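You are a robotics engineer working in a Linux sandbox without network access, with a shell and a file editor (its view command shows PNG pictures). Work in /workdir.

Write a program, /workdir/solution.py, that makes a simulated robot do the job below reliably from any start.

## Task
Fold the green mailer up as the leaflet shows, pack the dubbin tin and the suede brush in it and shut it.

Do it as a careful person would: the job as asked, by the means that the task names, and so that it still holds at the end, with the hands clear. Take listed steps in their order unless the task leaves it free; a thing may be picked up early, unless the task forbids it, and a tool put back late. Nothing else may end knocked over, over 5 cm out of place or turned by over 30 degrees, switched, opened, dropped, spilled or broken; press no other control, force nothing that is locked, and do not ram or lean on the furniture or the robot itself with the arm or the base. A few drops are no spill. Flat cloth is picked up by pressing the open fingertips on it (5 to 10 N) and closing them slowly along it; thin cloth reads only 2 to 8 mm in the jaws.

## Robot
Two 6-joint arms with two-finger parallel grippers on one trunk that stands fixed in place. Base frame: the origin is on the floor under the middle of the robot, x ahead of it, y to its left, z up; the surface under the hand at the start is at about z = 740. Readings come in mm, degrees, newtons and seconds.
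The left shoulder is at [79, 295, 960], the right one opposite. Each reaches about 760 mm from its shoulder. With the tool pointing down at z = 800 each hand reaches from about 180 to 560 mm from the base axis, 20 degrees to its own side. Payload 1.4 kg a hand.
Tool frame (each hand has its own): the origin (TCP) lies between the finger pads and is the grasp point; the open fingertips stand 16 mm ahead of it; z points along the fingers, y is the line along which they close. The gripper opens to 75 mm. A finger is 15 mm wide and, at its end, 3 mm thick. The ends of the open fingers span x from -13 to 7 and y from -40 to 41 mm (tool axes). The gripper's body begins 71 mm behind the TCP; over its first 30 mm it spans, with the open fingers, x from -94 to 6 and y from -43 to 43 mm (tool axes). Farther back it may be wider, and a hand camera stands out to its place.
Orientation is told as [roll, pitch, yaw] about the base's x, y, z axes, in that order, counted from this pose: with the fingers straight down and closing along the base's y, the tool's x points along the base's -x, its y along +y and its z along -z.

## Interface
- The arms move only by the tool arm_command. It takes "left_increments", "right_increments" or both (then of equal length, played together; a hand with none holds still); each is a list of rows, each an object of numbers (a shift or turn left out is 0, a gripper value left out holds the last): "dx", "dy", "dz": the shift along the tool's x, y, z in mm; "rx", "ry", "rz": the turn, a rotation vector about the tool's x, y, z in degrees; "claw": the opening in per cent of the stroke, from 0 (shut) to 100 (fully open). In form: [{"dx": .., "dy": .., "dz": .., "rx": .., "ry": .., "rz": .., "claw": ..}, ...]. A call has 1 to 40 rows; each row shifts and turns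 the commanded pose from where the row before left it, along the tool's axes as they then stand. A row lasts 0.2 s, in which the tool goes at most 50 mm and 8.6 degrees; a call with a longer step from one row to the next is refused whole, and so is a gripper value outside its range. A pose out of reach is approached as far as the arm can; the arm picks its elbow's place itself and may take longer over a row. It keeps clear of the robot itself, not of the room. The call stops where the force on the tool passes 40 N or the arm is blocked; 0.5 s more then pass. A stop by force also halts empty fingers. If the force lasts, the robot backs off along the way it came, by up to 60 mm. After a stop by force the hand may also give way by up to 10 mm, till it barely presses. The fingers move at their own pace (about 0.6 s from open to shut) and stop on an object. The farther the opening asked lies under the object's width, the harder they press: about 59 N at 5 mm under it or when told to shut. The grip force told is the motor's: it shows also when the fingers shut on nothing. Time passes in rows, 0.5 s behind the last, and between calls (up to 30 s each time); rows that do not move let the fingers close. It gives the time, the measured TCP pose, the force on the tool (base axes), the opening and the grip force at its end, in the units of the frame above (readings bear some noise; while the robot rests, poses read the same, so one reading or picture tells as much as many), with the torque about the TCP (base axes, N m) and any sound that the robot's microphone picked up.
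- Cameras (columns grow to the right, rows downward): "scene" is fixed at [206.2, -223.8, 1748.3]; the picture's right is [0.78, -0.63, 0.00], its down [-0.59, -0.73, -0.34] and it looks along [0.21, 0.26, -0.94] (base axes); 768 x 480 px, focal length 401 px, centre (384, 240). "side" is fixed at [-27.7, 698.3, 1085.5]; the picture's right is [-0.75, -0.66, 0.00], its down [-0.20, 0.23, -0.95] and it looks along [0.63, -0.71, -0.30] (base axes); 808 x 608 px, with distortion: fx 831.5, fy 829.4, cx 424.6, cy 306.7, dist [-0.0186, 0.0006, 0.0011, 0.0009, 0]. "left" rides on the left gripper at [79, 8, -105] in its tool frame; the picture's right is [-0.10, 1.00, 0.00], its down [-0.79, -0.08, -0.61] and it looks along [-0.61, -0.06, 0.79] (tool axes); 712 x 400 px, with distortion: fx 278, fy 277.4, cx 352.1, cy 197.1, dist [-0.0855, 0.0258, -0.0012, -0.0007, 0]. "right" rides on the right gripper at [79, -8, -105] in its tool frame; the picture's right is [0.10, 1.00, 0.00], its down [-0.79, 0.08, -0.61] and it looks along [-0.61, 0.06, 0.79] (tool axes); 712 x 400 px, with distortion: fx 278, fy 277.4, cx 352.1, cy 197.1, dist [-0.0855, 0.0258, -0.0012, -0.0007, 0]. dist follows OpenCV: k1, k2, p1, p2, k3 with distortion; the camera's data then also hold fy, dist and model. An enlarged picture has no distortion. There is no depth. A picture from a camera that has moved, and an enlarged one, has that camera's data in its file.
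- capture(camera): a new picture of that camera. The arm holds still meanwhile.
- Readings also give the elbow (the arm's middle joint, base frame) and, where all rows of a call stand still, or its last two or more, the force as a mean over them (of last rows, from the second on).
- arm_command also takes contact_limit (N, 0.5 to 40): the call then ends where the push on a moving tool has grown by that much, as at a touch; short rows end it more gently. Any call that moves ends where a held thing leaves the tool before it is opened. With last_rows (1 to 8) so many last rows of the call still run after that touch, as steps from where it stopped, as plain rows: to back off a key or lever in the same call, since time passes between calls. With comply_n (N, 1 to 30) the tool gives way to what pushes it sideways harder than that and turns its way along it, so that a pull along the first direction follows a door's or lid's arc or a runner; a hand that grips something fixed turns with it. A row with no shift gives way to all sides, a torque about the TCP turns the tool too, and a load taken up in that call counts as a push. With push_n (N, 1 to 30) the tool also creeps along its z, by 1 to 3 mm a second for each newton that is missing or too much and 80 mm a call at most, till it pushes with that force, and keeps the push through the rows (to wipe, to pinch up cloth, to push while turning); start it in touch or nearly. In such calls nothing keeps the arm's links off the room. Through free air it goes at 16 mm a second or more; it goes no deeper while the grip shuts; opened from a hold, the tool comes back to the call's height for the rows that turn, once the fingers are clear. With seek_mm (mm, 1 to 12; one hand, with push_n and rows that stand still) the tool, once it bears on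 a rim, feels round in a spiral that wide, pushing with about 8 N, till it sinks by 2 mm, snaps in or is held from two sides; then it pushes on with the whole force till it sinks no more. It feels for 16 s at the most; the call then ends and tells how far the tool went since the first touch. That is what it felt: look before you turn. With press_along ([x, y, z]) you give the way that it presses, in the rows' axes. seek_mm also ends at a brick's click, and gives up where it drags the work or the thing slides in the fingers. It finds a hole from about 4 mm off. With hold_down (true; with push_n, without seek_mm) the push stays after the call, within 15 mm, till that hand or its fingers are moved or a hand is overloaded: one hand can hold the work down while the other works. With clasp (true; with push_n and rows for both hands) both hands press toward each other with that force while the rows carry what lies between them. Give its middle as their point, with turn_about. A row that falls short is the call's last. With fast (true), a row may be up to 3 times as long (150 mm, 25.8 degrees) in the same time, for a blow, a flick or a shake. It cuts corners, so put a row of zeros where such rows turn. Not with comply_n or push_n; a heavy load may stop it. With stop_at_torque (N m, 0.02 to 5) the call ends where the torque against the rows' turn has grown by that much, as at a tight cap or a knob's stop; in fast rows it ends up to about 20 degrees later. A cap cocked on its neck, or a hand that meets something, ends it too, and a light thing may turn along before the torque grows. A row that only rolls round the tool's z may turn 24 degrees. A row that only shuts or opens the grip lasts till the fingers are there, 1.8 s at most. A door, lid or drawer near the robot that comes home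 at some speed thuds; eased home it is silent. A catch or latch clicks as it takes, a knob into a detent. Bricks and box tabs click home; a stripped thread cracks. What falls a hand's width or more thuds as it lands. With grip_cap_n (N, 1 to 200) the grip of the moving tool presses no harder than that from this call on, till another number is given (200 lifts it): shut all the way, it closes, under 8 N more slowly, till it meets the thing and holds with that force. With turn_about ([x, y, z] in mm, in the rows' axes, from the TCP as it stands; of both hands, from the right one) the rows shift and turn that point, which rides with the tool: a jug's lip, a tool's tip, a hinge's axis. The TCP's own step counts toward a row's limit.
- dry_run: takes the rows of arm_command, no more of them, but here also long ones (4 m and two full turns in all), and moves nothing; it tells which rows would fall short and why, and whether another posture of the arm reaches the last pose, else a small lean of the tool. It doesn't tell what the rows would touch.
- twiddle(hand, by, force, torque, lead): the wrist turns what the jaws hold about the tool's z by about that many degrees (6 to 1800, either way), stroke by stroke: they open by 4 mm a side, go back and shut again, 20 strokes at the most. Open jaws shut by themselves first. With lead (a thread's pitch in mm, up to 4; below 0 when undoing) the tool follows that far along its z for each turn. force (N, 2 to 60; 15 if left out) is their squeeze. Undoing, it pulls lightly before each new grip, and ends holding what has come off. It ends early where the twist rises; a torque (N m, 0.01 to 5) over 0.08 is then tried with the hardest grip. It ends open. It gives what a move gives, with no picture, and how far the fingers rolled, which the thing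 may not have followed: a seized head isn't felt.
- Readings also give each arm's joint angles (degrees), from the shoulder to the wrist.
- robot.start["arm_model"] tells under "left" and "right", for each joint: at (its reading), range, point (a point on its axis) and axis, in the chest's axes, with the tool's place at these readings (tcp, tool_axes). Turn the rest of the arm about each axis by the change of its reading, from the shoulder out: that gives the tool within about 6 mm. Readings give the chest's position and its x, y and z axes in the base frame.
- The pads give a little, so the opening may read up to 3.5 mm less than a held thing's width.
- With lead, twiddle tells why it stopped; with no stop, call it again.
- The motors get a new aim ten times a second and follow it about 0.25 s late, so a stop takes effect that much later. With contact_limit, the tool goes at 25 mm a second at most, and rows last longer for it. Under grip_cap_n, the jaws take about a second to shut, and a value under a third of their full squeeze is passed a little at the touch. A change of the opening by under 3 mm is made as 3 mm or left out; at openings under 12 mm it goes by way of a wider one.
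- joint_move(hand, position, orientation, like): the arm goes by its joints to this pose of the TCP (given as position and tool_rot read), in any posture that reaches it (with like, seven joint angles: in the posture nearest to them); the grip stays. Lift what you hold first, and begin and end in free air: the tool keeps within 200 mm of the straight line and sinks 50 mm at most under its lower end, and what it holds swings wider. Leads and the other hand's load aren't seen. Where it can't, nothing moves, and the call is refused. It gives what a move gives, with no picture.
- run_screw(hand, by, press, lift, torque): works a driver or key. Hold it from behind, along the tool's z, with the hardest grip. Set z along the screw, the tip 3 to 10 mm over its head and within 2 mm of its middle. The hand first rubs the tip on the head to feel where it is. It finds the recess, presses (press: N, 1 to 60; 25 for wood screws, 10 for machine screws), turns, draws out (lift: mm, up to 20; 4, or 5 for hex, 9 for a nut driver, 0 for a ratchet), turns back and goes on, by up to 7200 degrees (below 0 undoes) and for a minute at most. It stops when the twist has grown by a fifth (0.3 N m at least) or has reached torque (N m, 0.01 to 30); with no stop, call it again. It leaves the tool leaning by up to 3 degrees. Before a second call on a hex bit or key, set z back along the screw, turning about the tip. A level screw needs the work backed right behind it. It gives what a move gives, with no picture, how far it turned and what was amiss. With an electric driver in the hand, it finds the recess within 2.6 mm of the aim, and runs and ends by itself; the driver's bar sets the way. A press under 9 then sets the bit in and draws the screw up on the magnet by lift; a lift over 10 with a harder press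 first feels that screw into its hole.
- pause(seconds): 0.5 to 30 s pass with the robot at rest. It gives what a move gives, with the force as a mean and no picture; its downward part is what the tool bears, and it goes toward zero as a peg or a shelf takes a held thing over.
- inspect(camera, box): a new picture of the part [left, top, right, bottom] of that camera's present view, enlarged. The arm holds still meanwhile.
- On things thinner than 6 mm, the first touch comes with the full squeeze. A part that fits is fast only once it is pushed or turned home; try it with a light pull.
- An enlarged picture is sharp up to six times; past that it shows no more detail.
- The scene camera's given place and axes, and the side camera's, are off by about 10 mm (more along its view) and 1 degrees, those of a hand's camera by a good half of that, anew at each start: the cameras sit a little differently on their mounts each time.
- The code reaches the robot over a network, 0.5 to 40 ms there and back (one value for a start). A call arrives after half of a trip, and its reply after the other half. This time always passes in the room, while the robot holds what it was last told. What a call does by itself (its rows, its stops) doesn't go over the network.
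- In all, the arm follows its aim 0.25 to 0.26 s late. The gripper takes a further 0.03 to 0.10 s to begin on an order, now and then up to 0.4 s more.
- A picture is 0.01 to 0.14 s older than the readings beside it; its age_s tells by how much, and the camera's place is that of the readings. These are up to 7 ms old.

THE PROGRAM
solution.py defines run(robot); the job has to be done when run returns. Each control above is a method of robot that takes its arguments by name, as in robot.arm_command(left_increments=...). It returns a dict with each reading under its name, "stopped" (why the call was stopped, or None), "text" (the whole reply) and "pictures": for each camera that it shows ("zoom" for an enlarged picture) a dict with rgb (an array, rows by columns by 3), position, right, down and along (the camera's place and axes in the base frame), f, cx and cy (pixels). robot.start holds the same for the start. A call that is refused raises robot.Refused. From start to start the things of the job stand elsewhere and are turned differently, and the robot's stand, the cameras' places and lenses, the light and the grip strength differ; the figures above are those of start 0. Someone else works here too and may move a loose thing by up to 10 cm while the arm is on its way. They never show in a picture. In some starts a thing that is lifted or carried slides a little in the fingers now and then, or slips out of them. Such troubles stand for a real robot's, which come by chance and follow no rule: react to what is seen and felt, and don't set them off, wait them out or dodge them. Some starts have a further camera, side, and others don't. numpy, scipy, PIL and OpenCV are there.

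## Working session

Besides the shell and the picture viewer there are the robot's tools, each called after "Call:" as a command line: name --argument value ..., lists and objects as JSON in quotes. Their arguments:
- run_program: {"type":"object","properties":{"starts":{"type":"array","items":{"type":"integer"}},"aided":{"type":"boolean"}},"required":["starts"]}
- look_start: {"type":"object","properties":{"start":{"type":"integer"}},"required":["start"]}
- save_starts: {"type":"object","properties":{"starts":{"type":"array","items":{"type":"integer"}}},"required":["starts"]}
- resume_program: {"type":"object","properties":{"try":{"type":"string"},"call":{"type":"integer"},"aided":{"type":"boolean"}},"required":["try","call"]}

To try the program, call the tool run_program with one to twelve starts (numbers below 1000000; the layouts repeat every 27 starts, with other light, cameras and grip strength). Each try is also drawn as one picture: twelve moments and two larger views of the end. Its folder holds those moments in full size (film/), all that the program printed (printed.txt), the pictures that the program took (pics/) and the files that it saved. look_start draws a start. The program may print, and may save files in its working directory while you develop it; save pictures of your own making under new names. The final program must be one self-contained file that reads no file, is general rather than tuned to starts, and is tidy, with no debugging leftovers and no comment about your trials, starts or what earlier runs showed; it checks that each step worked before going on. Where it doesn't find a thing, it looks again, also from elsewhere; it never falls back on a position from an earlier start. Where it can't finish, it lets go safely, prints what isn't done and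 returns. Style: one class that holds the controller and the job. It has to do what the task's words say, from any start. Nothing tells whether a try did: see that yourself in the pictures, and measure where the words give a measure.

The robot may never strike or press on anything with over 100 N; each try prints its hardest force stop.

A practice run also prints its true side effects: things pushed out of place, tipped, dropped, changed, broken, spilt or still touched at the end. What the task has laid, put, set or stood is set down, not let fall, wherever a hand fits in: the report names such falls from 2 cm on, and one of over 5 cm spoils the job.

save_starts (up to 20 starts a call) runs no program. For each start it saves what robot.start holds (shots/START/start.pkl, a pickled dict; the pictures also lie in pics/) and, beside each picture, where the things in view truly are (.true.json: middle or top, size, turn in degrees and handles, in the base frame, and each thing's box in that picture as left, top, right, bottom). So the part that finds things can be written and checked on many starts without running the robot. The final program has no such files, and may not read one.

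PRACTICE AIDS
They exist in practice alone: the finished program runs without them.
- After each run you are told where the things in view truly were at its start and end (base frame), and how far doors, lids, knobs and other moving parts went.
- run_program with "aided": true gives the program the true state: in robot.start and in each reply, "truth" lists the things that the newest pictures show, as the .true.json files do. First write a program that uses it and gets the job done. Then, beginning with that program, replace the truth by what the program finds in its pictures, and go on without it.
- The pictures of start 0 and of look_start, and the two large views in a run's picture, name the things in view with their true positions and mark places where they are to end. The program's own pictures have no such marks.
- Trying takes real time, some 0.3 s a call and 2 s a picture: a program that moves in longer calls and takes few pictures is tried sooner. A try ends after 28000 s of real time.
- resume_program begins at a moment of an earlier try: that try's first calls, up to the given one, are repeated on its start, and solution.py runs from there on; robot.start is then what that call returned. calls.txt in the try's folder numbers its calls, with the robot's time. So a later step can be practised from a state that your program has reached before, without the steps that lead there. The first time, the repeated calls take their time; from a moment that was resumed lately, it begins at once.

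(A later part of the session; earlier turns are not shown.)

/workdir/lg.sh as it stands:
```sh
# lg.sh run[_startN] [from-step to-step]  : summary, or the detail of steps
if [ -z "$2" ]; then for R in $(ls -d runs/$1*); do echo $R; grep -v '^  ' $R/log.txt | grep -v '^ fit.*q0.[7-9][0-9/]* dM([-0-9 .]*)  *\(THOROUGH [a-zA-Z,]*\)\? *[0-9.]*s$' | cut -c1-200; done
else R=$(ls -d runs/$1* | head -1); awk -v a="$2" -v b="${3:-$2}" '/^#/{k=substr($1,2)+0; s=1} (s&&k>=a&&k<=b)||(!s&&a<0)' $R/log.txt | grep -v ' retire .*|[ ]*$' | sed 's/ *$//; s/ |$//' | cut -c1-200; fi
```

```bash
cd /workdir; cat src/c_model.py src/d_vision.py
```

```text
    # ------------------------------------------------------------ the mailer's shape

    def build_model(self):
        """Bounding planes of every panel, and sample points along the edges of both its faces."""
        planes, samples = [], []
        outlines = [outline.astype(np.float32) for *_, outline in PANELS.values()]
        for index, outline in enumerate(outlines):
            planes += [(index, 0, 0, 1, CARD, True), (index, 0, 0, -1, 0, True)]
            for a, b in zip(outline, np.roll(outline, -1, 0)):
                along = unit(b - a)
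                out = np.array([along[1], -along[0]])
                beyond = tuple(map(float, (a + b) / 2 + out))
                crease = any(cv2.pointPolygonTest(other, beyond, False) > 0 for other in outlines)
                grown = out * CARD / 2 * crease
                planes.append((index, *out, 0, out @ (a + grown), crease))
                count = max(1, round(np.linalg.norm(b - a) / 8))
                for share in (np.arange(count) + 0.5) / count:
                    samples += [(index, *(a + (b - a) * share + grown), z, *along, 0) for z in (0, CARD)]
        self.planes, self.samples = np.array(planes), np.array(samples)

    @staticmethod
    def panel_frames(state):
        """Turn and shift of every panel from the flat blank, given the creases' angles."""
        frames = {"base": (np.eye(3), np.zeros(3))}
        bends = turn([np.append(PANELS[name][2], 0) * state[slot] for name, slot in CREASES.items()])
        for name, bend in zip(CREASES, bends):
            rotation, shift = frames[PANELS[name][0]]
            pivot = np.append(PANELS[name][1], CARD / 2)
            frames[name] = (rotation @ bend, rotation @ (pivot - bend @ pivot) + shift)
        return frames

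    def place_samples(self, state):
        """Points and directions of the edge samples, and the panels' planes, in the mailer's frame."""
        rotations, shifts = map(np.array, zip(*self.panel_frames(state).values()))
        own, of_plane = self.samples[:, 0].astype(int), self.planes[:, 0].astype(int)
        points = np.einsum("nij,nj->ni", rotations[own], self.samples[:, 1:4]) + shifts[own]
        tangents = np.einsum("nij,nj->ni", rotations[own], self.samples[:, 4:])
        normals = np.einsum("nij,nj->ni", rotations[of_plane], self.planes[:, 1:4])
        return points, tangents, normals, self.planes[:, 4] + (normals * shifts[of_plane]).sum(1)

    def cast(self, eye, rays, normals, offsets):
        """For each ray: the panel that it meets first (or -1), and whether the spot is green."""
        slope = normals.astype(np.float32) @ rays.T.astype(np.float32) + np.float32(1e-9)
        depth = (offsets - normals @ eye).astype(np.float32)[:, None] / slope
        firsts = np.searchsorted(self.planes[:, 0], np.arange(len(PANELS)))
        entering = np.where(slope < 0, depth, np.float32(0))
        enter = np.maximum.reduceat(entering, firsts)
        leave = np.minimum.reduceat(np.where(slope > 0, depth, np.float32(np.inf)), firsts)
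        enter[enter >= leave] = np.inf
        panel, nearest = enter.argmin(0), enter.min(0)
        green = (entering[self.planes[:, 5] > 0] == nearest).any(0)
        return np.where(np.isfinite(nearest), panel, -1), green

    def green_edges(self, view, state, panels=None):
        """Samples where the picture should pass from green to something else: index, pixel, way out."""
        eye, axes = self.camera_at_mailer(view, state)
        points, tangents, normals, offsets = self.place_samples(state)
        pixels = self.project(view, eye, axes, points)
        along = self.project(view, eye, axes, points + tangents) - pixels
        across = along[:, ::-1] * (1, -1) / (np.linalg.norm(along, axis=1)[:, None] + 1e-9)
        usable = (self.pick(view["clear"], pixels) > 0.5) & ((points - eye) @ axes[:, 2] > 30)
        if panels is not None:
            usable &= np.isin(self.samples[:, 0], [list(PANELS).index(name) for name in panels])
        index = np.flatnonzero(usable)
        probes = np.vstack([pixels[index] + across[index] * step for step in (-0.8, 0.8)])
        panel, green = self.cast(eye, self.rays(view, axes, probes), normals, offsets)
        panel, green = panel.reshape(2, -1), green.reshape(2, -1)
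        keep = (green[0] != green[1]) & (panel == self.samples[index, 0]).any(0)
        index, open_side = index[keep], (panel[:, keep] < 0).any(0)
        ways = across[index] * np.where(green[0, keep], 1, -1)[:, None]
        beyond = self.cast(eye, self.rays(view, axes, pixels[index] + 4 * ways), normals, offsets)[1]
        wide = ~(open_side & beyond)
        return index[wide], pixels[index[wide]], ways[wide]

    # ------------------------------------------------------------ pictures

    def prepare(self, picture, side=0):
        """A picture without distortion, with its colour maps and the camera's place on its carrier."""
        f, cx, cy = picture["f"], picture["cx"], picture["cy"]
        rgb = np.ascontiguousarray(picture["rgb"])
        if picture.get("dist") is not None:
            lens = np.array([[f, 0, cx], [0, picture["fy"], cy], [0, 0, 1]])
            rgb = cv2.undistort(rgb, lens, np.array(picture["dist"]), None,
                                np.array([[f, 0, cx], [0, f, cy], [0, 0, 1]]))
        colour = cv2.GaussianBlur(rgb.astype(np.float32), (0, 0), 0.8)
        red, green, blue = colour.transpose(2, 0, 1)
        total, chroma = red + green + blue + 30, colour.max(2) - colour.min(2)
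        grey = chroma < 0.2 * colour.max(2) + 3
        arm = cv2.morphologyEx(grey.astype(np.uint8), cv2.MORPH_OPEN, np.ones((7, 7), np.uint8))
        view = {"side": side, "f": f, "centre": np.array([cx, cy]), "colour": colour, "chroma": chroma,
                "green": np.clip(((green - np.maximum(red, blue)) / total - 0.045) / 0.05, -1, 1),
                "clear": 1 - cv2.dilate(arm, np.ones((5, 5), np.uint8)).astype(np.float32),
                "yellow": (green - blue) / total, "hue": (red - green) / (abs(red - blue) + 10)}
        eye = np.array(picture["position"], float)
        axes = Rotation.from_matrix(np.stack([picture[key] for key in ("right", "down", "along")], 1)).as_matrix()
        if not side:
            return {**view, "carrier": (eye, np.eye(3)), "eye": np.zeros(3), "axes": axes}
        position, rotation = self.reading(side)
        view.update(carrier=(position + rotation @ TIP, rotation), axes=rotation.T @ axes,
                    eye=rotation.T @ (eye - position) - TIP + self.mount[side])
        for sign in (1, -1):
            inner = self.opening(side) / 2 - 2
            finger = [(x, sign * (inner + y), z) for z, xs, thick in FINGER for x in xs for y in (0, thick + 4)]
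            hull = cv2.convexHull(self.project(view, view["eye"], view["axes"], np.array(finger)).astype(np.int32))
            cv2.fillConvexPoly(view["clear"], hull, 0)
        return view

    def capture(self, side=0):
        camera = HANDS.get(side, "scene")
        if side:
            self.wait(0.5)
        return self.prepare(self.robot.capture(camera=camera)["pictures"][camera], side)

    def enlarge(self, points, margin):
        """An enlarged scene picture round these points of the room."""
        eye, axes = self.camera(self.scene, self.state)
        pixels = self.project(self.scene, eye, axes, points)
        margin *= self.scene["f"] / (eye[2] - BENCH)
        size = np.array(self.scene["green"].shape[::-1])
        low, high = np.clip(pixels.min(0) - margin, 0, size - 40), np.clip(pixels.max(0) + margin, 40, size)
        reply = self.robot.inspect(camera="scene", box=[int(value) for value in (*low, *high)])
        return self.prepare(reply["pictures"]["zoom"])

    @staticmethod
    def camera(view, state):
        """Where the camera of this view is in the room."""
        (position, rotation), error = view["carrier"], state[ERRORS[view["side"]]]
        true = rotation @ turn(error[:3])
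        return position + rotation @ error[3:] + true @ view["eye"], true @ view["axes"]

    def camera_at_mailer(self, view, state):
        eye, axes = self.camera(view, state)
        back = spin(-state[2])
        return back @ (eye - (*state[:2], BENCH)), back @ axes

    @staticmethod
    def project(view, eye, axes, points):
        local = (points - eye) @ axes
        return view["centre"] + view["f"] * local[..., :2] / np.maximum(local[..., 2:], 1)

    @staticmethod
    def rays(view, axes, pixels):
        flat = (pixels - view["centre"]) / view["f"]
        return flat @ axes[:, :2].T + axes[:, 2]

    @staticmethod
    def pick(image, pixels):
        """The image's values at these pixels, 0 outside it."""
        if not pixels.size:
            return np.zeros(pixels.shape[:-1])
        grid = np.clip(pixels, -9, 9999).astype(np.float32).reshape(len(pixels), -1, 2)
        return cv2.remap(image, grid, None, cv2.INTER_LINEAR).reshape(pixels.shape[:-1])

    def top_view(self, view, image, low, high, cell, height=0):
        """The image laid onto a level plane, as a grid indexed by x and y from the corner low."""
        xs, ys = np.meshgrid(*(np.arange(a, b, cell) for a, b in zip(low, high)), indexing="ij")
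        points = np.stack([xs, ys, np.full(xs.shape, BENCH + height)], -1)
        return self.pick(image, self.project(view, *self.camera(view, self.state), points))

    def shadow(self, view, solids, centre, cell, height=0):
        """The convex solids as the camera sees them on a level plane, in a square grid round centre."""
        eye = self.camera(view, self.state)[0]
        outlines = [(eye + (solid - eye) * (BENCH + height - eye[2]) / (solid[:, 2:] - eye[2]))[:, :2] - centre
                    for solid in solids]
        half = int((max(abs(outline).max() for outline in outlines) + 14) / cell)
        mask = np.zeros((2 * half + 1, 2 * half + 1), np.uint8)
        for outline in outlines:
            corners = np.round((outline[:, ::-1] / cell + half) * 16).astype(np.int32)
            cv2.fillConvexPoly(mask, cv2.convexHull(corners), 1, shift=4)
        return mask

    @staticmethod
    def best_match(grid, mask, rim):
        """Contrast and cell of the place where the grid is highest on the mask and lowest round it."""
        ring = cv2.dilate(mask, cv2.getStructuringElement(cv2.MORPH_ELLIPSE, (2 * rim + 1,) * 2)) - mask
        kernel = (mask / mask.sum() - ring / ring.sum()).astype(np.float32)
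        contrast = cv2.filter2D(grid, -1, kernel, borderType=cv2.BORDER_CONSTANT)
        return contrast.max(), np.array(np.unravel_index(contrast.argmax(), contrast.shape))

    def calibrate_mount(self, side, view):
        """Shift the hand's camera on its mount so that the open fingertips lie where it sees them."""
        rays = []
        for tip in FINGERTIPS:
            column, row = self.project(view, view["eye"], view["axes"], tip).astype(int) - (30, 32)
            window = view["chroma"][row:row + 70, column:column + 60]
            dull = (window < 0.55 * np.percentile(window[:8], 20)).astype(np.uint8)
            labels = cv2.connectedComponents(cv2.morphologyEx(dull, cv2.MORPH_OPEN, np.ones((2, 2), np.uint8)))[1]
            rows, columns = np.nonzero(labels == np.bincount(labels[-1], labels[-1] > 0).argmax())
            peak = np.array([column + columns[rows <= rows.min() + 2].mean(), row + rows.min()])
            rays.append(self.rays(view, view["axes"], peak))
        depths = np.linalg.lstsq(np.stack([rays[0], -rays[1]], 1), FINGERTIPS[0] - FINGERTIPS[1], rcond=None)[0]
        shift = FINGERTIPS.mean(0) - view["eye"] - depths @ rays / 2
        if np.linalg.norm(shift) > 18:
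            return False
        self.mount[side] = self.mount[side] + shift
        view["eye"] = view["eye"] + shift
        return True

    # ------------------------------------------------------------ finding the mailer

    def edge_profiles(self, view, pixels, ways, steps):
        """From -1 to 1: how clearly green ends at these steps along each pixel's way out."""
        spots = pixels[:, None] + ways[:, None] * steps[:, None]
        inside, outside = (self.pick(view["green"], spots + ways[:, None] * step) for step in (-1.5, 1.5))
        return (inside - outside) / 2 * self.pick(view["clear"], spots)

    def agreement(self, view, state, slack=1.5, panels=None):
        """How many of the expected edges the picture shows, and how many are expected."""
        _, pixels, ways = self.green_edges(view, state, panels)
        strengths = self.edge_profiles(view, pixels, ways, np.arange(-slack, slack + 0.1))
        return np.clip(strengths.max(1, initial=0) / 0.6, 0, 1).sum(), len(pixels)

    def merit(self, view, state, slack=1.5, panels=None):
        shown, expected = self.agreement(view, state, slack, panels)
        return shown - 0.45 * expected

    def align(self, view, state, reaches, panels=None):
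        """Draw the model's edges onto the picture's: the new state, and what is then known of it."""
        slots = np.r_[POSE, ERRORS[view["side"]], [] if panels else list(CREASES.values())].astype(int)
        prior = information = np.linalg.inv(self.spread)
        for reach in reaches:
            index, pixels, ways = self.green_edges(view, state, panels)
            if len(index) < 12:
                break
            steps = np.arange(-reach, reach + 0.1, 0.5)
            profiles = self.edge_profiles(view, pixels, ways, steps)
            best = (profiles * (1 - 0.4 * abs(steps) / reach)).argmax(1)
            peaks = np.maximum(profiles, 0) ** 2 * (abs(steps - steps[best, None]) <= 2)
            gaps, found = peaks @ steps / (peaks.sum(1) + 1e-9), peaks.max(1) > 0.16
            points = self.place_samples(state)[0][index]
            slopes = np.zeros((len(index), len(state)))
            for slot in slots:
                nudged = state + 0.01 * np.eye(len(state))[slot]
                moved = self.place_samples(nudged)[0][index] if slot in CREASES.values() else points
                shifted = self.project(view, *self.camera_at_mailer(view, nudged), moved)
                slopes[:, slot] = ((shifted - pixels) * ways).sum(1) / 0.01
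            change = np.zeros(len(state))
            for width in (reach / 2, reach / 4, reach / 6, reach / 8):
                weights = found / (1 + ((gaps - slopes @ change) / max(1, width)) ** 2) / max(1.5, reach / 3) ** 2
                information = prior + slopes.T @ (slopes * weights[:, None])
                change = np.linalg.solve(information, slopes.T @ (weights * gaps) - prior @ (state - self.state))
            state = state + change
        return state, information

    def search_mailer(self, view, reach, swing):
        """The state with the mailer put where its silhouette best matches the green in the view."""
        low, high = self.state[:2] - reach - 260, self.state[:2] + reach + 260
        grid = self.top_view(view, view["green"] * view["clear"], low, high, CELL)
        points = self.place_samples(self.state)[0]
        matches = []
        for yaw in self.state[2] + np.arange(-swing, swing + 1, 4):
            placed = points @ spin(yaw).T + (*self.state[:2], BENCH)
            solids = [placed[self.samples[:, 0] == index] for index in range(len(PANELS))]
            contrast, cell = self.best_match(grid, self.shadow(view, solids, self.state[:2], CELL), 3)
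            matches.append((contrast, *(low + cell * CELL), yaw))
        return np.r_[max(matches)[1:], self.state[3:]]

    def scan_creases(self, view, state, names, slack):
        """The state with these creases at the angles that the picture bears out best."""
        slots, trials = [CREASES[name] for name in names], []
        spans = [(*SPANS[name.split()[-1]], len(names) * (3 if name in LONG_ARMED else 5)) for name in names]
        for angles in (state[slots], *product(*(np.arange(*span) for span in spans))):
            trial = state.copy()
            trial[slots] = angles
            trials.append((self.merit(view, trial, slack) - abs(trial - self.state)[slots].sum() / 25, trial))
        return max(trials, key=lambda trial: trial[0])[1]

    def misfits(self, view):
        """The creases of the panels whose edges the picture does not show where they are expected."""
        index, pixels, ways = self.green_edges(view, self.state)
        missing = self.edge_profiles(view, pixels, ways, np.arange(-2.5, 2.6)).max(1, initial=0) < 0.3
        names = set()
        for number, (name, (parent, *_)) in enumerate(PANELS.items()):
            own = missing[self.samples[index, 0] == number]
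            if own.sum() >= max(6, len(own) / 2):
                names |= {name, parent, name.replace("inner", "outer")}
        return names & set(CREASES)

    def fit_mailer(self, view, unsure=(), search=None, thorough=False):
        """Update the state from a picture, trying the unsure creases over their spans.

        Gives the share of the expected edges that were found, or None where too few are in view.
        """
        loose = set()
        for name, (parent, *_) in PANELS.items():
            if name in unsure or parent in loose:
                loose.add(name)
        firm = [name for name in PANELS if name not in loose]
        deviations = self.random.multivariate_normal(np.zeros(len(self.state)), self.spread, 6)
        deviations[:, list(CREASES.values())] = 0
        starts = [self.search_mailer(view, *search)] if search else []
        best = None
        for start in (*starts, self.state, *(self.state + deviations)):
            state = self.align(view, start, (24, 16, 10, 6, 3), firm)[0]
            shown, expected = self.agreement(view, state, 2.5, firm)
            if best is None or shown - 0.45 * expected > best[0]:
                best = shown - 0.45 * expected, state
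            if shown > 0.85 * expected > 25:
                break
        state = best[1]
        singles = [(name,) for name in CREASES if name in unsure and not name.endswith("top")]
        pairs = [pair for pair in CHAINS if thorough and set(pair) <= set(unsure)]
        for slack, groups in ((4.5, pairs), (3.5, singles), (2.5, singles)):
            for names in groups:
                state = self.scan_creases(view, state, names, slack)
        state, information = self.align(view, state, (8, 5, 3, 3))
        shown, expected = self.agreement(view, state)
        if expected < 25:
            return None
        if shown > GOOD_FIT * expected:
            self.state, self.spread = state, np.linalg.inv(information)
        return shown / expected

    def doubt(self, slots, amount):
        """Widen the uncertainty of these entries of the state."""
        slots = np.arange(len(self.state))[slots]
        self.spread[slots, slots] += np.square(amount)

    # ------------------------------------------------------------ finding the things and the free bench

    def colour_of(self, view, name):
        """From -1 to 1: how much each pixel looks like the tin, the brush or the bench."""
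        yellow, hue = view["yellow"], view["hue"]
        wood = (yellow > 0.06) & (hue > 0.05) & (hue < 0.6)
        if wood.mean() > 0.15 or view["side"] not in self.wood:
            self.wood[view["side"]] = np.median(yellow[wood]), np.median(hue[wood])
        wood_yellow, wood_hue = self.wood[view["side"]]
        dull = np.clip((0.55 * wood_yellow - yellow) / 0.02, -1, 1)
        if name == "tin":
            return np.where(dull > 0, dull * np.clip(0.4 - yellow / 0.06, 0.1, 1), dull).astype(np.float32)
        redder = np.clip((hue - wood_hue - 0.06) / 0.04, -1, 1)
        if name == "brush":
            return np.where(dull > 0, -0.3, np.minimum(redder, (wood_hue + 0.3 - hue) / 0.04).clip(-1)).astype(np.float32)
        return np.minimum(np.minimum(-dull, -redder), (hue - wood_hue + 0.1) / 0.03).clip(-1).astype(np.float32)

    def find_thing(self, view, name, centre, reach, floor=0):
        """Contrast and pose of the best match for the tin or the brush within reach of centre."""
        outline, heights = THINGS[name]
        image, height = self.colour_of(view, name), floor + np.mean(heights)
        yaws = np.arange(0, 180, 9) if name == "brush" else np.zeros(1)
        for cell in (3.0, 1.0):
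            low = np.array(centre[:2]) - reach - 60
            grid = self.top_view(view, image, low, low + 2 * (reach + 60), cell, height)
            matches = []
            for yaw in yaws:
                solid = np.array([(*corner, floor + z) for corner in outline for z in heights]) @ spin(yaw).T
                mask = self.shadow(view, [solid + (*centre[:2], BENCH)], centre[:2], cell, height)
                contrast, place = self.best_match(grid, mask, round(7 / cell))
                matches.append((contrast, *(low + place * cell), yaw))
            contrast, *centre = max(matches)
            yaws, reach = centre[2] + np.arange(-8, 9, 2) * (name == "brush"), 15
        return contrast, np.array(centre)

    def note_bench(self, view):
        """Add the bare wood that this view shows to the map of the bench."""
        wood = self.top_view(view, self.colour_of(view, "bench"), *ROOM, CELL) > 0
        eye = self.camera(view, self.state)[0]
        self.bare |= wood & (np.linalg.norm(self.cells - eye[:2], axis=-1) < 1.3 * (eye[2] - BENCH))
```

```bash
cd /workdir; cut -c1-170 runs/086_start19/log.txt | tail -70; for s in 7 14; do grep -v '^ ' runs/080_start$s/log.txt | cut -c1-220 | tail -16; done
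```

```text
  wait 2 | rw=89
  [1132] r  (128 29 111) e(-3 -6 1) F(0 -2 0) o45 H5 | rw=49  
  [1133] r  (127 50 113) e(-2 -5 -1) F(0 -2 2) o45 H5 |   
  [1134] r steer (115 38 109) e(-1 1 2) F(2 4 -1) o45 H5 |   
  [1135] r steer (116 45 113) e(-1 -1 0) F(-1 -2 0) o45 H4 |   
  [1136] r steer (69 40 108) e(-3 4 5) F(3 2 -1) o46 H5 | rw=116 M=446,-58,-86 in= tin(-27 2 13 ) brush(35 3 15 -2)  
  [1137] r steer (65 43 110) e(-2 5 5) F(2 -3 0) o46 H4 | rw=129  
  [1138] r  (57 41 111) e(-2 6 5) F(2 0 0) o26 H4 | rw=151 M=448,-57,-85 in= tin(-27 2 13 ) brush(35 2 15 -2)  
  [1141] r grip (55 43 112) e(-1 5 3) F(2 -3 0) o8 H5 | lid=7 tk=1 rw=172 M=451,-57,-85 in= tin(-27 0 13 ) brush(35 1 15 -1)  
  wait 6 | 
  [1149] r jaws (55 46 114) e(-1 2 1) F(1 -3 -2) o40 H5 | rw=145  
  [1151] r  (199 5 131) e(1 -5 -1) F(-1 0 0) o40 H5 | rw=102  
  [1152] l drop_lid.jaws (-15 36 131) e(-1 0 -1) F(1 2 0) o44 H1 | F=90 lid=0  
  [1153] l drop_lid (-44 28 197) e(-4 -3 4) F(0 0 -1) o44 H1 | lid=-1  
  [1156] l retire (310 399 214) e(0 1 1) F(-2 0 -1) o44 H1 |   
  [1161] r retire (314 -397 214) e(-4 -3 1) F(-2 1 -1) o40 |   
 fit74 scene q0.87/188 dM(1 3 -0.6)  OFF lfe:80/90  1.5s
#26 t1161.7 [F=90 B=91 lfe=90 lbe=90 lo=90 lt=81 li=98 rfe=90 rbe=90 ro=90 rt=79 ri=100 rw=102 M=451,-57,-85] tin(-27 0 13 ) brush(35 1 15 -1) -> fold the left wing
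  [1167] l fly (192 -31 131) e(-2 1 -1) F(-1 1 1) o44 |   
  fit75 left q0.84/136 dM(1 2 0.0) [-0.4 -0.   0.9  3.4  3.7 -1.5] OFF lfe:80/90  0.2s
  [1172] r grip_lid.fly (39 40 221) e(1 2 -1) F(1 -3 0) o60 H0 |   
  fit76 right q0.93/93 dM(2 4 -0.3) [-3.3 -1.6  0.2  4.9  3.   1.2] OFF lfe:80/90  0.1s
  [1176] r grip_lid (10 48 140) e(0 3 -2) F(1 0 1) o60 H1 |   
  [1177] r grip_lid.steer (8 45 136) e(1 0 -1) F(0 2 0) o60 H2 |   
  [1178] r grip_lid.steer (9 43 135) e(2 -1 1) F(-2 3 0) o60 H0 |   
  [1178] r grip_lid.steer (10 42 135) e(1 -1 3) F(-2 4 0) o60 H1 |   
  [1181] r grip_lid.grip (11 40 136) e(1 1 2) F(0 -1 0) o2 H0 | lid=8 tk=2 M=455,-57,-84 in= tin(-26 -1 13 ) brush(35 -1 15 -2)  
  [1182] r bear_down (-11 40 134) e(-3 -7 -4) F(-1 -2 2) o2 H1 | in= tin(-26 -1 13 ) brush(35 -2 15 -2)  
  [1184] l fly (139 59 115) e(1 2 -3) F(1 0 0) o44 H2 | M=455,-57,-85 in= tin(-26 -2 13 ) brush(35 -1 15 -1)  
  [1186] l fly (139 60 115) e(1 2 -3) F(1 -1 1) o44 H4 |   
  [1187] l steer (104 58 109) e(1 3 0) F(1 -2 1) o44 H2 |   
  [1188] l steer (106 40 109) e(-2 -3 2) F(1 5 -2) o44 H5 | lid=7 lw=12 M=453,-57,-84 in= tin(-26 -1 13 ) brush(35 -1 15 -1)  
  [1189] l steer (106 37 111) e(-4 -6 3) F(0 5 -2) o44 H6 | tk=1 lw=15 M=452,-58,-83 in= tin(-27 -1 13 ) brush(34 -0 15 -2)  
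  [1190] l steer (97 22 109) e(-6 -7 6) F(1 6 -3) o44 H6 | lw=48  
  [1191] l steer (95 19 112) e(-6 -6 5) F(2 5 -1) o44 H4 | lw=54 in= tin(-27 -1 13 ) brush(34 -1 15 -2)  
  [1192] l steer (77 6 112) e(-4 2 4) F(1 0 1) o44 H2 | lw=93 in= tin(-27 -1 13 ) brush(35 -1 15 -2)  
  [1192] l steer (77 13 114) e(-4 1 2) F(3 -2 1) o44 H3 | lw=95  
  wait 2 | 
  [1196] l  (125 27 112) e(0 -4 0) F(-1 2 -1) o44 H4 | lw=52  
  [1197] l  (127 50 114) e(-2 -4 -2) F(0 -2 0) o44 H5 |   
  [1198] l steer (115 40 112) e(-1 2 -2) F(2 0 2) o44 H4 |   
  [1198] l steer (115 44 111) e(0 2 -1) F(1 -3 1) o44 H5 |   
  [1200] l steer (69 41 107) e(-3 6 4) F(3 -3 1) o44 H3 | lw=114 M=453,-58,-84 in= tin(-26 -2 13 ) brush(35 -1 15 -1)  
  [1201] l steer (65 45 112) e(-3 5 2) F(4 -4 1) o44 H4 | lw=126  
  [1202] l  (58 45 112) e(-3 5 3) F(3 -4 0) o26 H3 | lw=148 M=454,-59,-85 in= tin(-27 -3 13 ) brush(35 -1 15 -1)  
  [1205] l grip (57 48 112) e(-2 3 2) F(3 -5 1) o7 H4 | lw=172 in= tin(-27 -3 13 ) brush(34 -2 15 -1)  
  wait 6 | in= tin(-27 -3 13 ) brush(35 -2 15 -1)
  [1213] l jaws (58 47 111) e(-3 4 4) F(1 1 1) o40 H5 | lw=137  
  [1215] l  (201 4 129) e(-1 -4 1) F(-1 3 0) o40 H5 | lw=103  
  [1217] r drop_lid.jaws (-13 38 133) e(-1 -5 -3) F(1 2 0) o44 H2 | lid=-1  
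  [1218] r drop_lid (-44 28 199) e(-2 -5 2) F(0 0 -1) o44 H3 | lid=0 in= tin(-27 -3 13 ) brush(35 -2 15 -2)  
  [1222] r retire (310 -398 214) e(0 -2 1) F(-1 0 0) o44 H2 |   
  [1227] l retire (313 399 215) e(-3 1 0) F(-2 -1 -1) o40 |   
 fit77 scene q0.87/206 dM(1 4 -0.7)  OFF B:95/91 lid:-5/0 lfe:80/90  1.3s
#27 t1227.5 [F=90 B=91 lfe=90 lbe=90 lo=90 lt=81 li=98 lw=103 rfe=90 rbe=90 ro=90 rt=79 ri=100 rw=102 M=454,-59,-85] tin(-27 -3 13 ) brush(35 -2 15 -2) -> turn the box si
  [1233] l grip_lid.fly (42 42 222) e(-2 2 -2) F(3 -4 -1) o60 |   
  fit78 left q0.91/106 dM(3 4 -0.4) [-0.2  0.1  1.   1.2 -1.5 -1.7] OFF lid:-3/0 lfe:80/90  0.1s
  [1236] l grip_lid (11 48 138) e(-1 2 0) F(3 -4 -1) o60 |   
  [1237] l grip_lid.steer (10 40 131) e(-2 3 6) F(-3 4 0) o60 |   
  [1238] l grip_lid.steer (6 46 139) e(2 -1 2) F(0 1 -1) o60 |   
  [1239] l grip_lid.steer (11 39 135) e(0 2 4) F(-3 3 1) o60 |   
  [1241] l grip_lid.grip (11 39 136) e(0 2 4) F(0 0 0) o2 | lid=7 M=457,-59,-85 in= tin(-27 -4 13 ) brush(35 -2 15 -1)  
  [1246] l  (-97 -28 136) e(1 3 1) F(-1 0 2) o2 | B=92 lid=6 lw=102 M=439,2,0,t1 in= tin(-32 -9 15 ) brush(30 -4 18 -2)  
  [1248] l drop_lid.jaws (-13 39 137) e(2 0 0) F(-2 2 0) o44 | B=91 lid=0 M=439,2,0 in= tin(-32 -10 13 ) brush(30 -4 15 -2)  
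  [1249] l drop_lid (-40 26 206) e(-3 3 3) F(0 0 0) o44 | M=438,1,0 in= tin(-31 -9 13 ) brush(31 -4 15 -2)  
  [1251] l retire (312 402 214) e(-2 -2 1) F(-2 0 -1) o44 |   
 fit79 scene q0.85/197 dM(1 5 -0.1)  OFF B:95/91 lid:-4/0 lfe:83/90  1.3s
 fit80 scene q0.87/189 dM(1 5 -0.1)  OFF B:95/91 lid:-5/0 THOROUGH lfe,F 0.8s
#28 t1252.0 [F=90 B=91 lfe=90 lbe=90 lo=90 lt=81 li=98 lw=102 rfe=90 rbe=90 ro=90 rt=79 ri=100 rw=102 M=438,1,0] tin(-31 -9 13 ) brush(31 -4 15 -2) -> bend the tuck flap
END t1252 calls 97 wall 244
!! close the lid: the right hand was stopped
#32 t1352.6 [F=90 B=91 lid=68 tk=102 lfe=90 lbe=90 lo=90 lt=80 li=99 lw=102 rfe=90 rbe=90 ro=90 rt=80 ri=99 rw=102 M=440,-4,2] tin(-33 -6 13 ) brush(28 -3 15 -2) -> close the lid
!! close the lid: the mailer is not where it was
#33 t1376.6 [F=90 B=91 lid=39 tk=68 lfe=90 lbe=90 lo=90 lt=80 li=99 lw=102 rfe=90 rbe=90 ro=90 rt=80 ri=99 rw=102 M=440,-6,2] tin(-33 -7 13 ) brush(28 -4 15 -2) -> close the lid
!! close the lid: the right hand was stopped
#34 t1422.4 [F=90 B=91 lid=70 tk=102 lfe=90 lbe=90 lo=90 lt=80 li=99 lw=102 rfe=90 rbe=90 ro=90 rt=80 ri=99 rw=102 M=442,-8,3] tin(-33 -6 13 ) brush(28 -2 15 -1) -> bend the tuck flap
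!! bend the tuck flap: the right hand does not hold what it should
#35 t1454.3 [F=90 B=91 lid=68 tk=102 lfe=90 lbe=90 lo=90 lt=80 li=99 lw=102 rfe=90 rbe=90 ro=90 rt=80 ri=99 rw=102 M=442,-10,3] tin(-33 -6 13 ) brush(28 -2 15 -1) -> bend the tuck flap
!! bend the tuck flap: the right hand does not hold what it should
#36 t1483.8 [F=90 B=91 lid=67 tk=102 lfe=90 lbe=90 lo=90 lt=80 li=99 lw=102 rfe=90 rbe=90 ro=90 rt=80 ri=99 rw=102 M=442,-12,3] tin(-32 -6 13 ) brush(28 -2 15 -1) -> bend the tuck flap
!! bend the tuck flap: the right hand does not hold what it should
#37 t1513.6 [F=90 B=91 lid=66 tk=102 lfe=90 lbe=90 lo=90 lt=80 li=99 lw=102 rfe=90 rbe=90 ro=90 rt=80 ri=99 rw=102 M=442,-14,3] tin(-32 -6 13 ) brush(28 -2 15 -1) -> bend the tuck flap
!! bend the tuck flap: the right hand does not hold what it should
#38 t1545.4 [F=90 B=91 lid=42 tk=70 lfe=90 lbe=90 lo=90 lt=80 li=99 lw=102 rfe=90 rbe=90 ro=90 rt=80 ri=99 rw=102 M=442,-15,3] tin(-32 -6 13 ) brush(28 -2 15 0) -> bend the tuck flap
!! Not done: could not bend the tuck flap (5 tries were not enough); the steps after that are left undone.
END t1545 calls 902 wall 1626
#16 t704.8 [F=87 B=83 lid=2 tk=4 lfe=94 lbe=90 rfe=92 rbe=84 ro=51 rt=49 ri=22 M=432,-38,-90] -> roll the right wall in
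#17 t764.4 [F=88 B=88 lid=2 tk=4 lfe=94 lbe=90 rfe=89 rbe=89 ro=90 rt=80 ri=99 M=432,-38,-90] -> curl the left flap
#18 t811.3 [F=88 B=88 lid=-2 tk=6 lfe=94 lbe=90 rfe=89 rbe=89 ro=90 rt=80 ri=99 M=430,-39,-90] -> curl the left flap
#19 t859.4 [F=88 B=88 lid=-2 tk=6 lfe=94 lbe=90 lt=18 li=10 rfe=89 rbe=89 ro=90 rt=80 ri=99 M=427,-41,-90] -> raise the left wall
#20 t914.8 [F=88 B=88 lid=-2 tk=6 lfe=89 lbe=89 lo=50 lt=56 li=11 rfe=89 rbe=89 ro=90 rt=80 ri=99 M=425,-43,-90] -> roll the left wall in
#21 t971.1 [F=89 B=89 lid=-2 tk=6 lfe=90 lbe=90 lo=90 lt=81 li=98 rfe=90 rbe=90 ro=90 rt=80 ri=99 M=424,-44,-90] -> pack the brush
#22 t1008.8 [F=89 B=89 lid=-2 tk=6 lfe=90 lbe=90 lo=90 lt=81 li=98 rfe=90 rbe=90 ro=90 rt=80 ri=99 M=433,-46,-89] brush(29 3 15 -1) -> pack the tin
#23 t1040.0 [F=89 B=89 lid=-2 tk=6 lfe=90 lbe=90 lo=90 lt=81 li=98 rfe=90 rbe=90 ro=90 rt=80 ri=99 M=433,-46,-89] tin(-27 4 13 ) brush(29 3 15 -1) -> fold the right wing
#24 t1104.4 [F=89 B=90 lid=4 tk=3 lfe=90 lbe=90 lo=90 lt=81 li=98 rfe=90 rbe=90 ro=90 rt=80 ri=99 rw=102 M=440,-44,-89] tin(-27 1 13 ) brush(30 -1 15 -1) -> fold the left wing
#25 t1168.7 [F=90 B=90 lid=4 tk=4 lfe=90 lbe=90 lo=90 lt=81 li=98 lw=102 rfe=90 rbe=90 ro=90 rt=80 ri=99 rw=102 M=447,-47,-90] tin(-27 -2 13 ) brush(29 -3 15 0) -> turn the box sideways
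#26 t1194.5 [F=90 B=91 lid=4 tk=4 lfe=90 lbe=90 lo=90 lt=81 li=98 lw=102 rfe=90 rbe=90 ro=90 rt=80 ri=99 rw=102 M=440,7,-1] tin(-34 -7 13 ) brush(23 -5 15 0) -> bend the tuck flap
#27 t1244.0 [F=90 B=90 tk=54 lfe=90 lbe=90 lo=90 lt=81 li=98 lw=102 rfe=90 rbe=90 ro=90 rt=80 ri=99 rw=102 M=445,4,-2] tin(-34 -6 13 ) brush(23 -4 15 0) -> close the lid
#28 t1289.6 [F=90 B=91 lid=73 tk=101 lfe=90 lbe=90 lo=90 lt=81 li=98 lw=102 rfe=90 rbe=90 ro=90 rt=80 ri=99 rw=102 M=450,3,1] tin(-35 -6 13 ) brush(24 -4 15 -1) -> press the lid home
#29 t1313.7 [F=90 B=90 lid=79 tk=98 lfe=90 lbe=90 lo=90 lt=81 li=98 lw=102 rfe=90 rbe=90 ro=90 rt=80 ri=99 rw=102 M=450,3,1] tin(-34 -6 13 ) brush(23 -3 15 -1) -> None
!! The mailer is folded, packed and shut.
END t1314 calls 749 wall 1346
```

```bash
cd /workdir; sh lg.sh 080_start7 31 | cut -c1-150; grep -n -B12 -A3 'set the tin aside: ' runs/080_start7/log.txt | cut -c1-170; ls runs/086_start19 | head -30; tail -2 runs/086_start19/calls.txt | cut -c1-100
```

```text
#31 t1311.5 [F=90 B=90 tk=54 lfe=90 lbe=90 lo=90 lt=80 li=99 lw=102 rfe=90 rbe=90 ro=90 rt=80 ri=99 rw=102 M=434,-5,0] tin(-35 -5 13 ) brush(27 -3 15 
  [1316] l back_box.fly (-21 152 90) e(1 -2 0) F(0 -1 1) o0
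  fit91 left q0.64/62 dM(1 -2 0.3) [-0.7  0.4 -0.6 -0.5  0.9 -2.4] OFF B:94/90 lid:-7/-1 rbe:80/90  0.5s
  [1319] l back_box.fly (-1 85 37) e(1 0 -1) F(0 1 0) o0
  [1320] l back_box (-2 57 38) e(2 -1 -2) F(-1 2 1) o0 | M=434,-7,1
  [1324] r fly (0 33 222) e(0 -2 -2) F(-4 -3 -2) o30 H1 | M=434,-8,1
  fit92 right q0.84/65 dM(1 1 -0.6) [ 0.1 -1.1 -1.7 -1.7  3.2  0.1] OFF B:94/90 lid:-6/-1 rbe:80/90  0.2s
  [1326] r fly (-2 51 192) e(2 1 -3) F(0 0 1) o30 H2
  [1328] r steer (-2 43 172) e(4 2 3) F(3 3 0) o30 H2
  [1328] r steer (4 48 179) e(-1 -2 0) F(-3 -1 0) o30 H1
  [1329] r steer (-1 43 176) e(2 0 3) F(2 2 1) o30 H1
  [1330] r steer (-1 12 165) e(3 1 2) F(2 2 2) o30 H1 | lid=12 tk=58
  [1331] r steer (-1 -12 152) e(4 2 3) F(2 1 1) o30 H1 | B=91 lid=24 tk=61
  [1332] r steer (-1 -33 134) e(4 4 4) F(1 1 2) o30 H1 | B=92 lid=36 tk=65
  [1333] r steer (0 -40 121) e(4 4 4) F(-1 -1 3) o30 H2 | lid=43 tk=71 M=435,-7,1
  [1334] r steer (4 -41 108) e(0 3 2) F(-1 -3 4) o30 H2 | lid=48 tk=87 M=439,-6,2
  [1335] r steer (5 -39 111) e(-4 2 -2) F(1 -3 3) o30 H3 | lid=46 tk=88 M=440,-5,2
  [1336] r steer (4 -38 98) e(-6 2 -4) F(1 -4 5) o30 H3 | lid=51 tk=102
  [1337] r steer (4 -39 96) e(-8 2 -5) F(1 -4 5) o30 H4 | lid=50 tk=103
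  [1338] r steer (-1 -36 84) e(-5 2 -4) F(1 -4 4) o31 H2 | lid=53 tk=117
  [1339] r steer (-1 -37 70) e(-4 3 -2) F(-3 -6 4) o31 H3 | B=91 lid=61 tk=118 M=439,-4,2
  [1340] r steer (1 -36 69) e(-3 4 -1) F(-4 -6 4) o30 H5 | lid=63 M=441,-3,2
  [1341] r steer (1 -38 57) e(-2 3 0) F(-2 -5 4) o30 H5 | lid=70
  [1342] r steer (1 -38 53) e(-2 0 -4) F(-3 -5 7) o30 H4 | lid=73
  [1342] r steer (2 -39 53) e(0 0 0) F(-1 -3 3) o30 H2 |  stopped in row 1 (right hand): the held
!! close the lid: the right hand was stopped
  [1344] r retire (408 -121 211) e(-7 0 1) F(0 0 -1) o30 H1 | lid=70 M=440,-4,2
  [1347] r retire (311 -396 216) e(-1 -4 -1) F(-1 1 -1) o30 H1 | lid=69
  [1350] l retire (429 162 207) e(-4 -1 5) F(0 -1 -1) o0 | lid=68 tk=102
 fit93 scene q0.89/125 dM(0 -2 -0.3)  OFF lid:20/68 tk:58/102 rbe:80/90  1.6s
13- fit5 scene q0.98/357 dM(-5 1 -0.3)    0.2s
14-  find tin scene c1.61 [555. 266.   0.] true [557.0, 266.0, 750.0] 29.0 0
15-  find tin scene c1.61 [555. 266.   0.] true [557.0, 266.0, 750.0] 29.0 0
16-  find brush scene c1.67 [ 493. -254.   16.] true [499.0, -259.0, 752.0] 17.0 0
17-  find brush scene c1.68 [ 493. -254.   16.] true [499.0, -259.0, 752.0] 17.0 0
18-BEARINGS edge 296.0 end 384.0 hub [420. -12.] desk [445. -12.] berth [420   0   0] mount [-3.7  0.6  1.7] [ 2.9 -0.5  4.5] err [ 0.4 -1.6 -1.7  2.1  4.5  3.  -0.2 -0.6
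19-#0 t23.8 [M=534,79,55] -> set the tin aside
20-  [28] l take.fly (1 -26 77) e(-1 1 -2) F(0 0 1) o75 |   
21-  find tin left c1.47 [551. 265.   0.] true [557.0, 266.0, 750.0] 29.0 0
22-  [30] l take.fly (1 2 43) e(-1 2 -1) F(1 -3 1) o75 |   
23-  [32] l take (1 3 12) e(-1 1 -2) F(1 1 1) o75 |   
24-  [37] l take.grip (1 4 11) e(-1 0 -1) F(-1 -1 1) o0 |   
25:!! set the tin aside: the left hand does not hold what it should
26-  [38] l retire.jaws (0 5 11) e(0 0 0) F(0 -2 1) o69 |   
27-  [40] l retire (519 264 141) e(-6 1 2) F(1 1 -2) o69 |   
28-  [42] l retire (311 398 217) e(-1 2 -2) F(0 0 -1) o69 |   
calls.txt
f71.pkl
f72.pkl
f73.pkl
f74.pkl
f75.pkl
f76.pkl
f77.pkl
f78.pkl
f79.pkl
f80.pkl
film
film.png
log.txt
o71.jpg
o72.jpg
o73.jpg
o74.jpg
o75.jpg
o76.jpg
o77.jpg
o78.jpg
o79.jpg
o80.jpg
pics
printed.txt
s25.pkl
s26.pkl
s27.pkl
s28.pkl
707 1252.0 s joint_move
708 1252.1 s inspect
```

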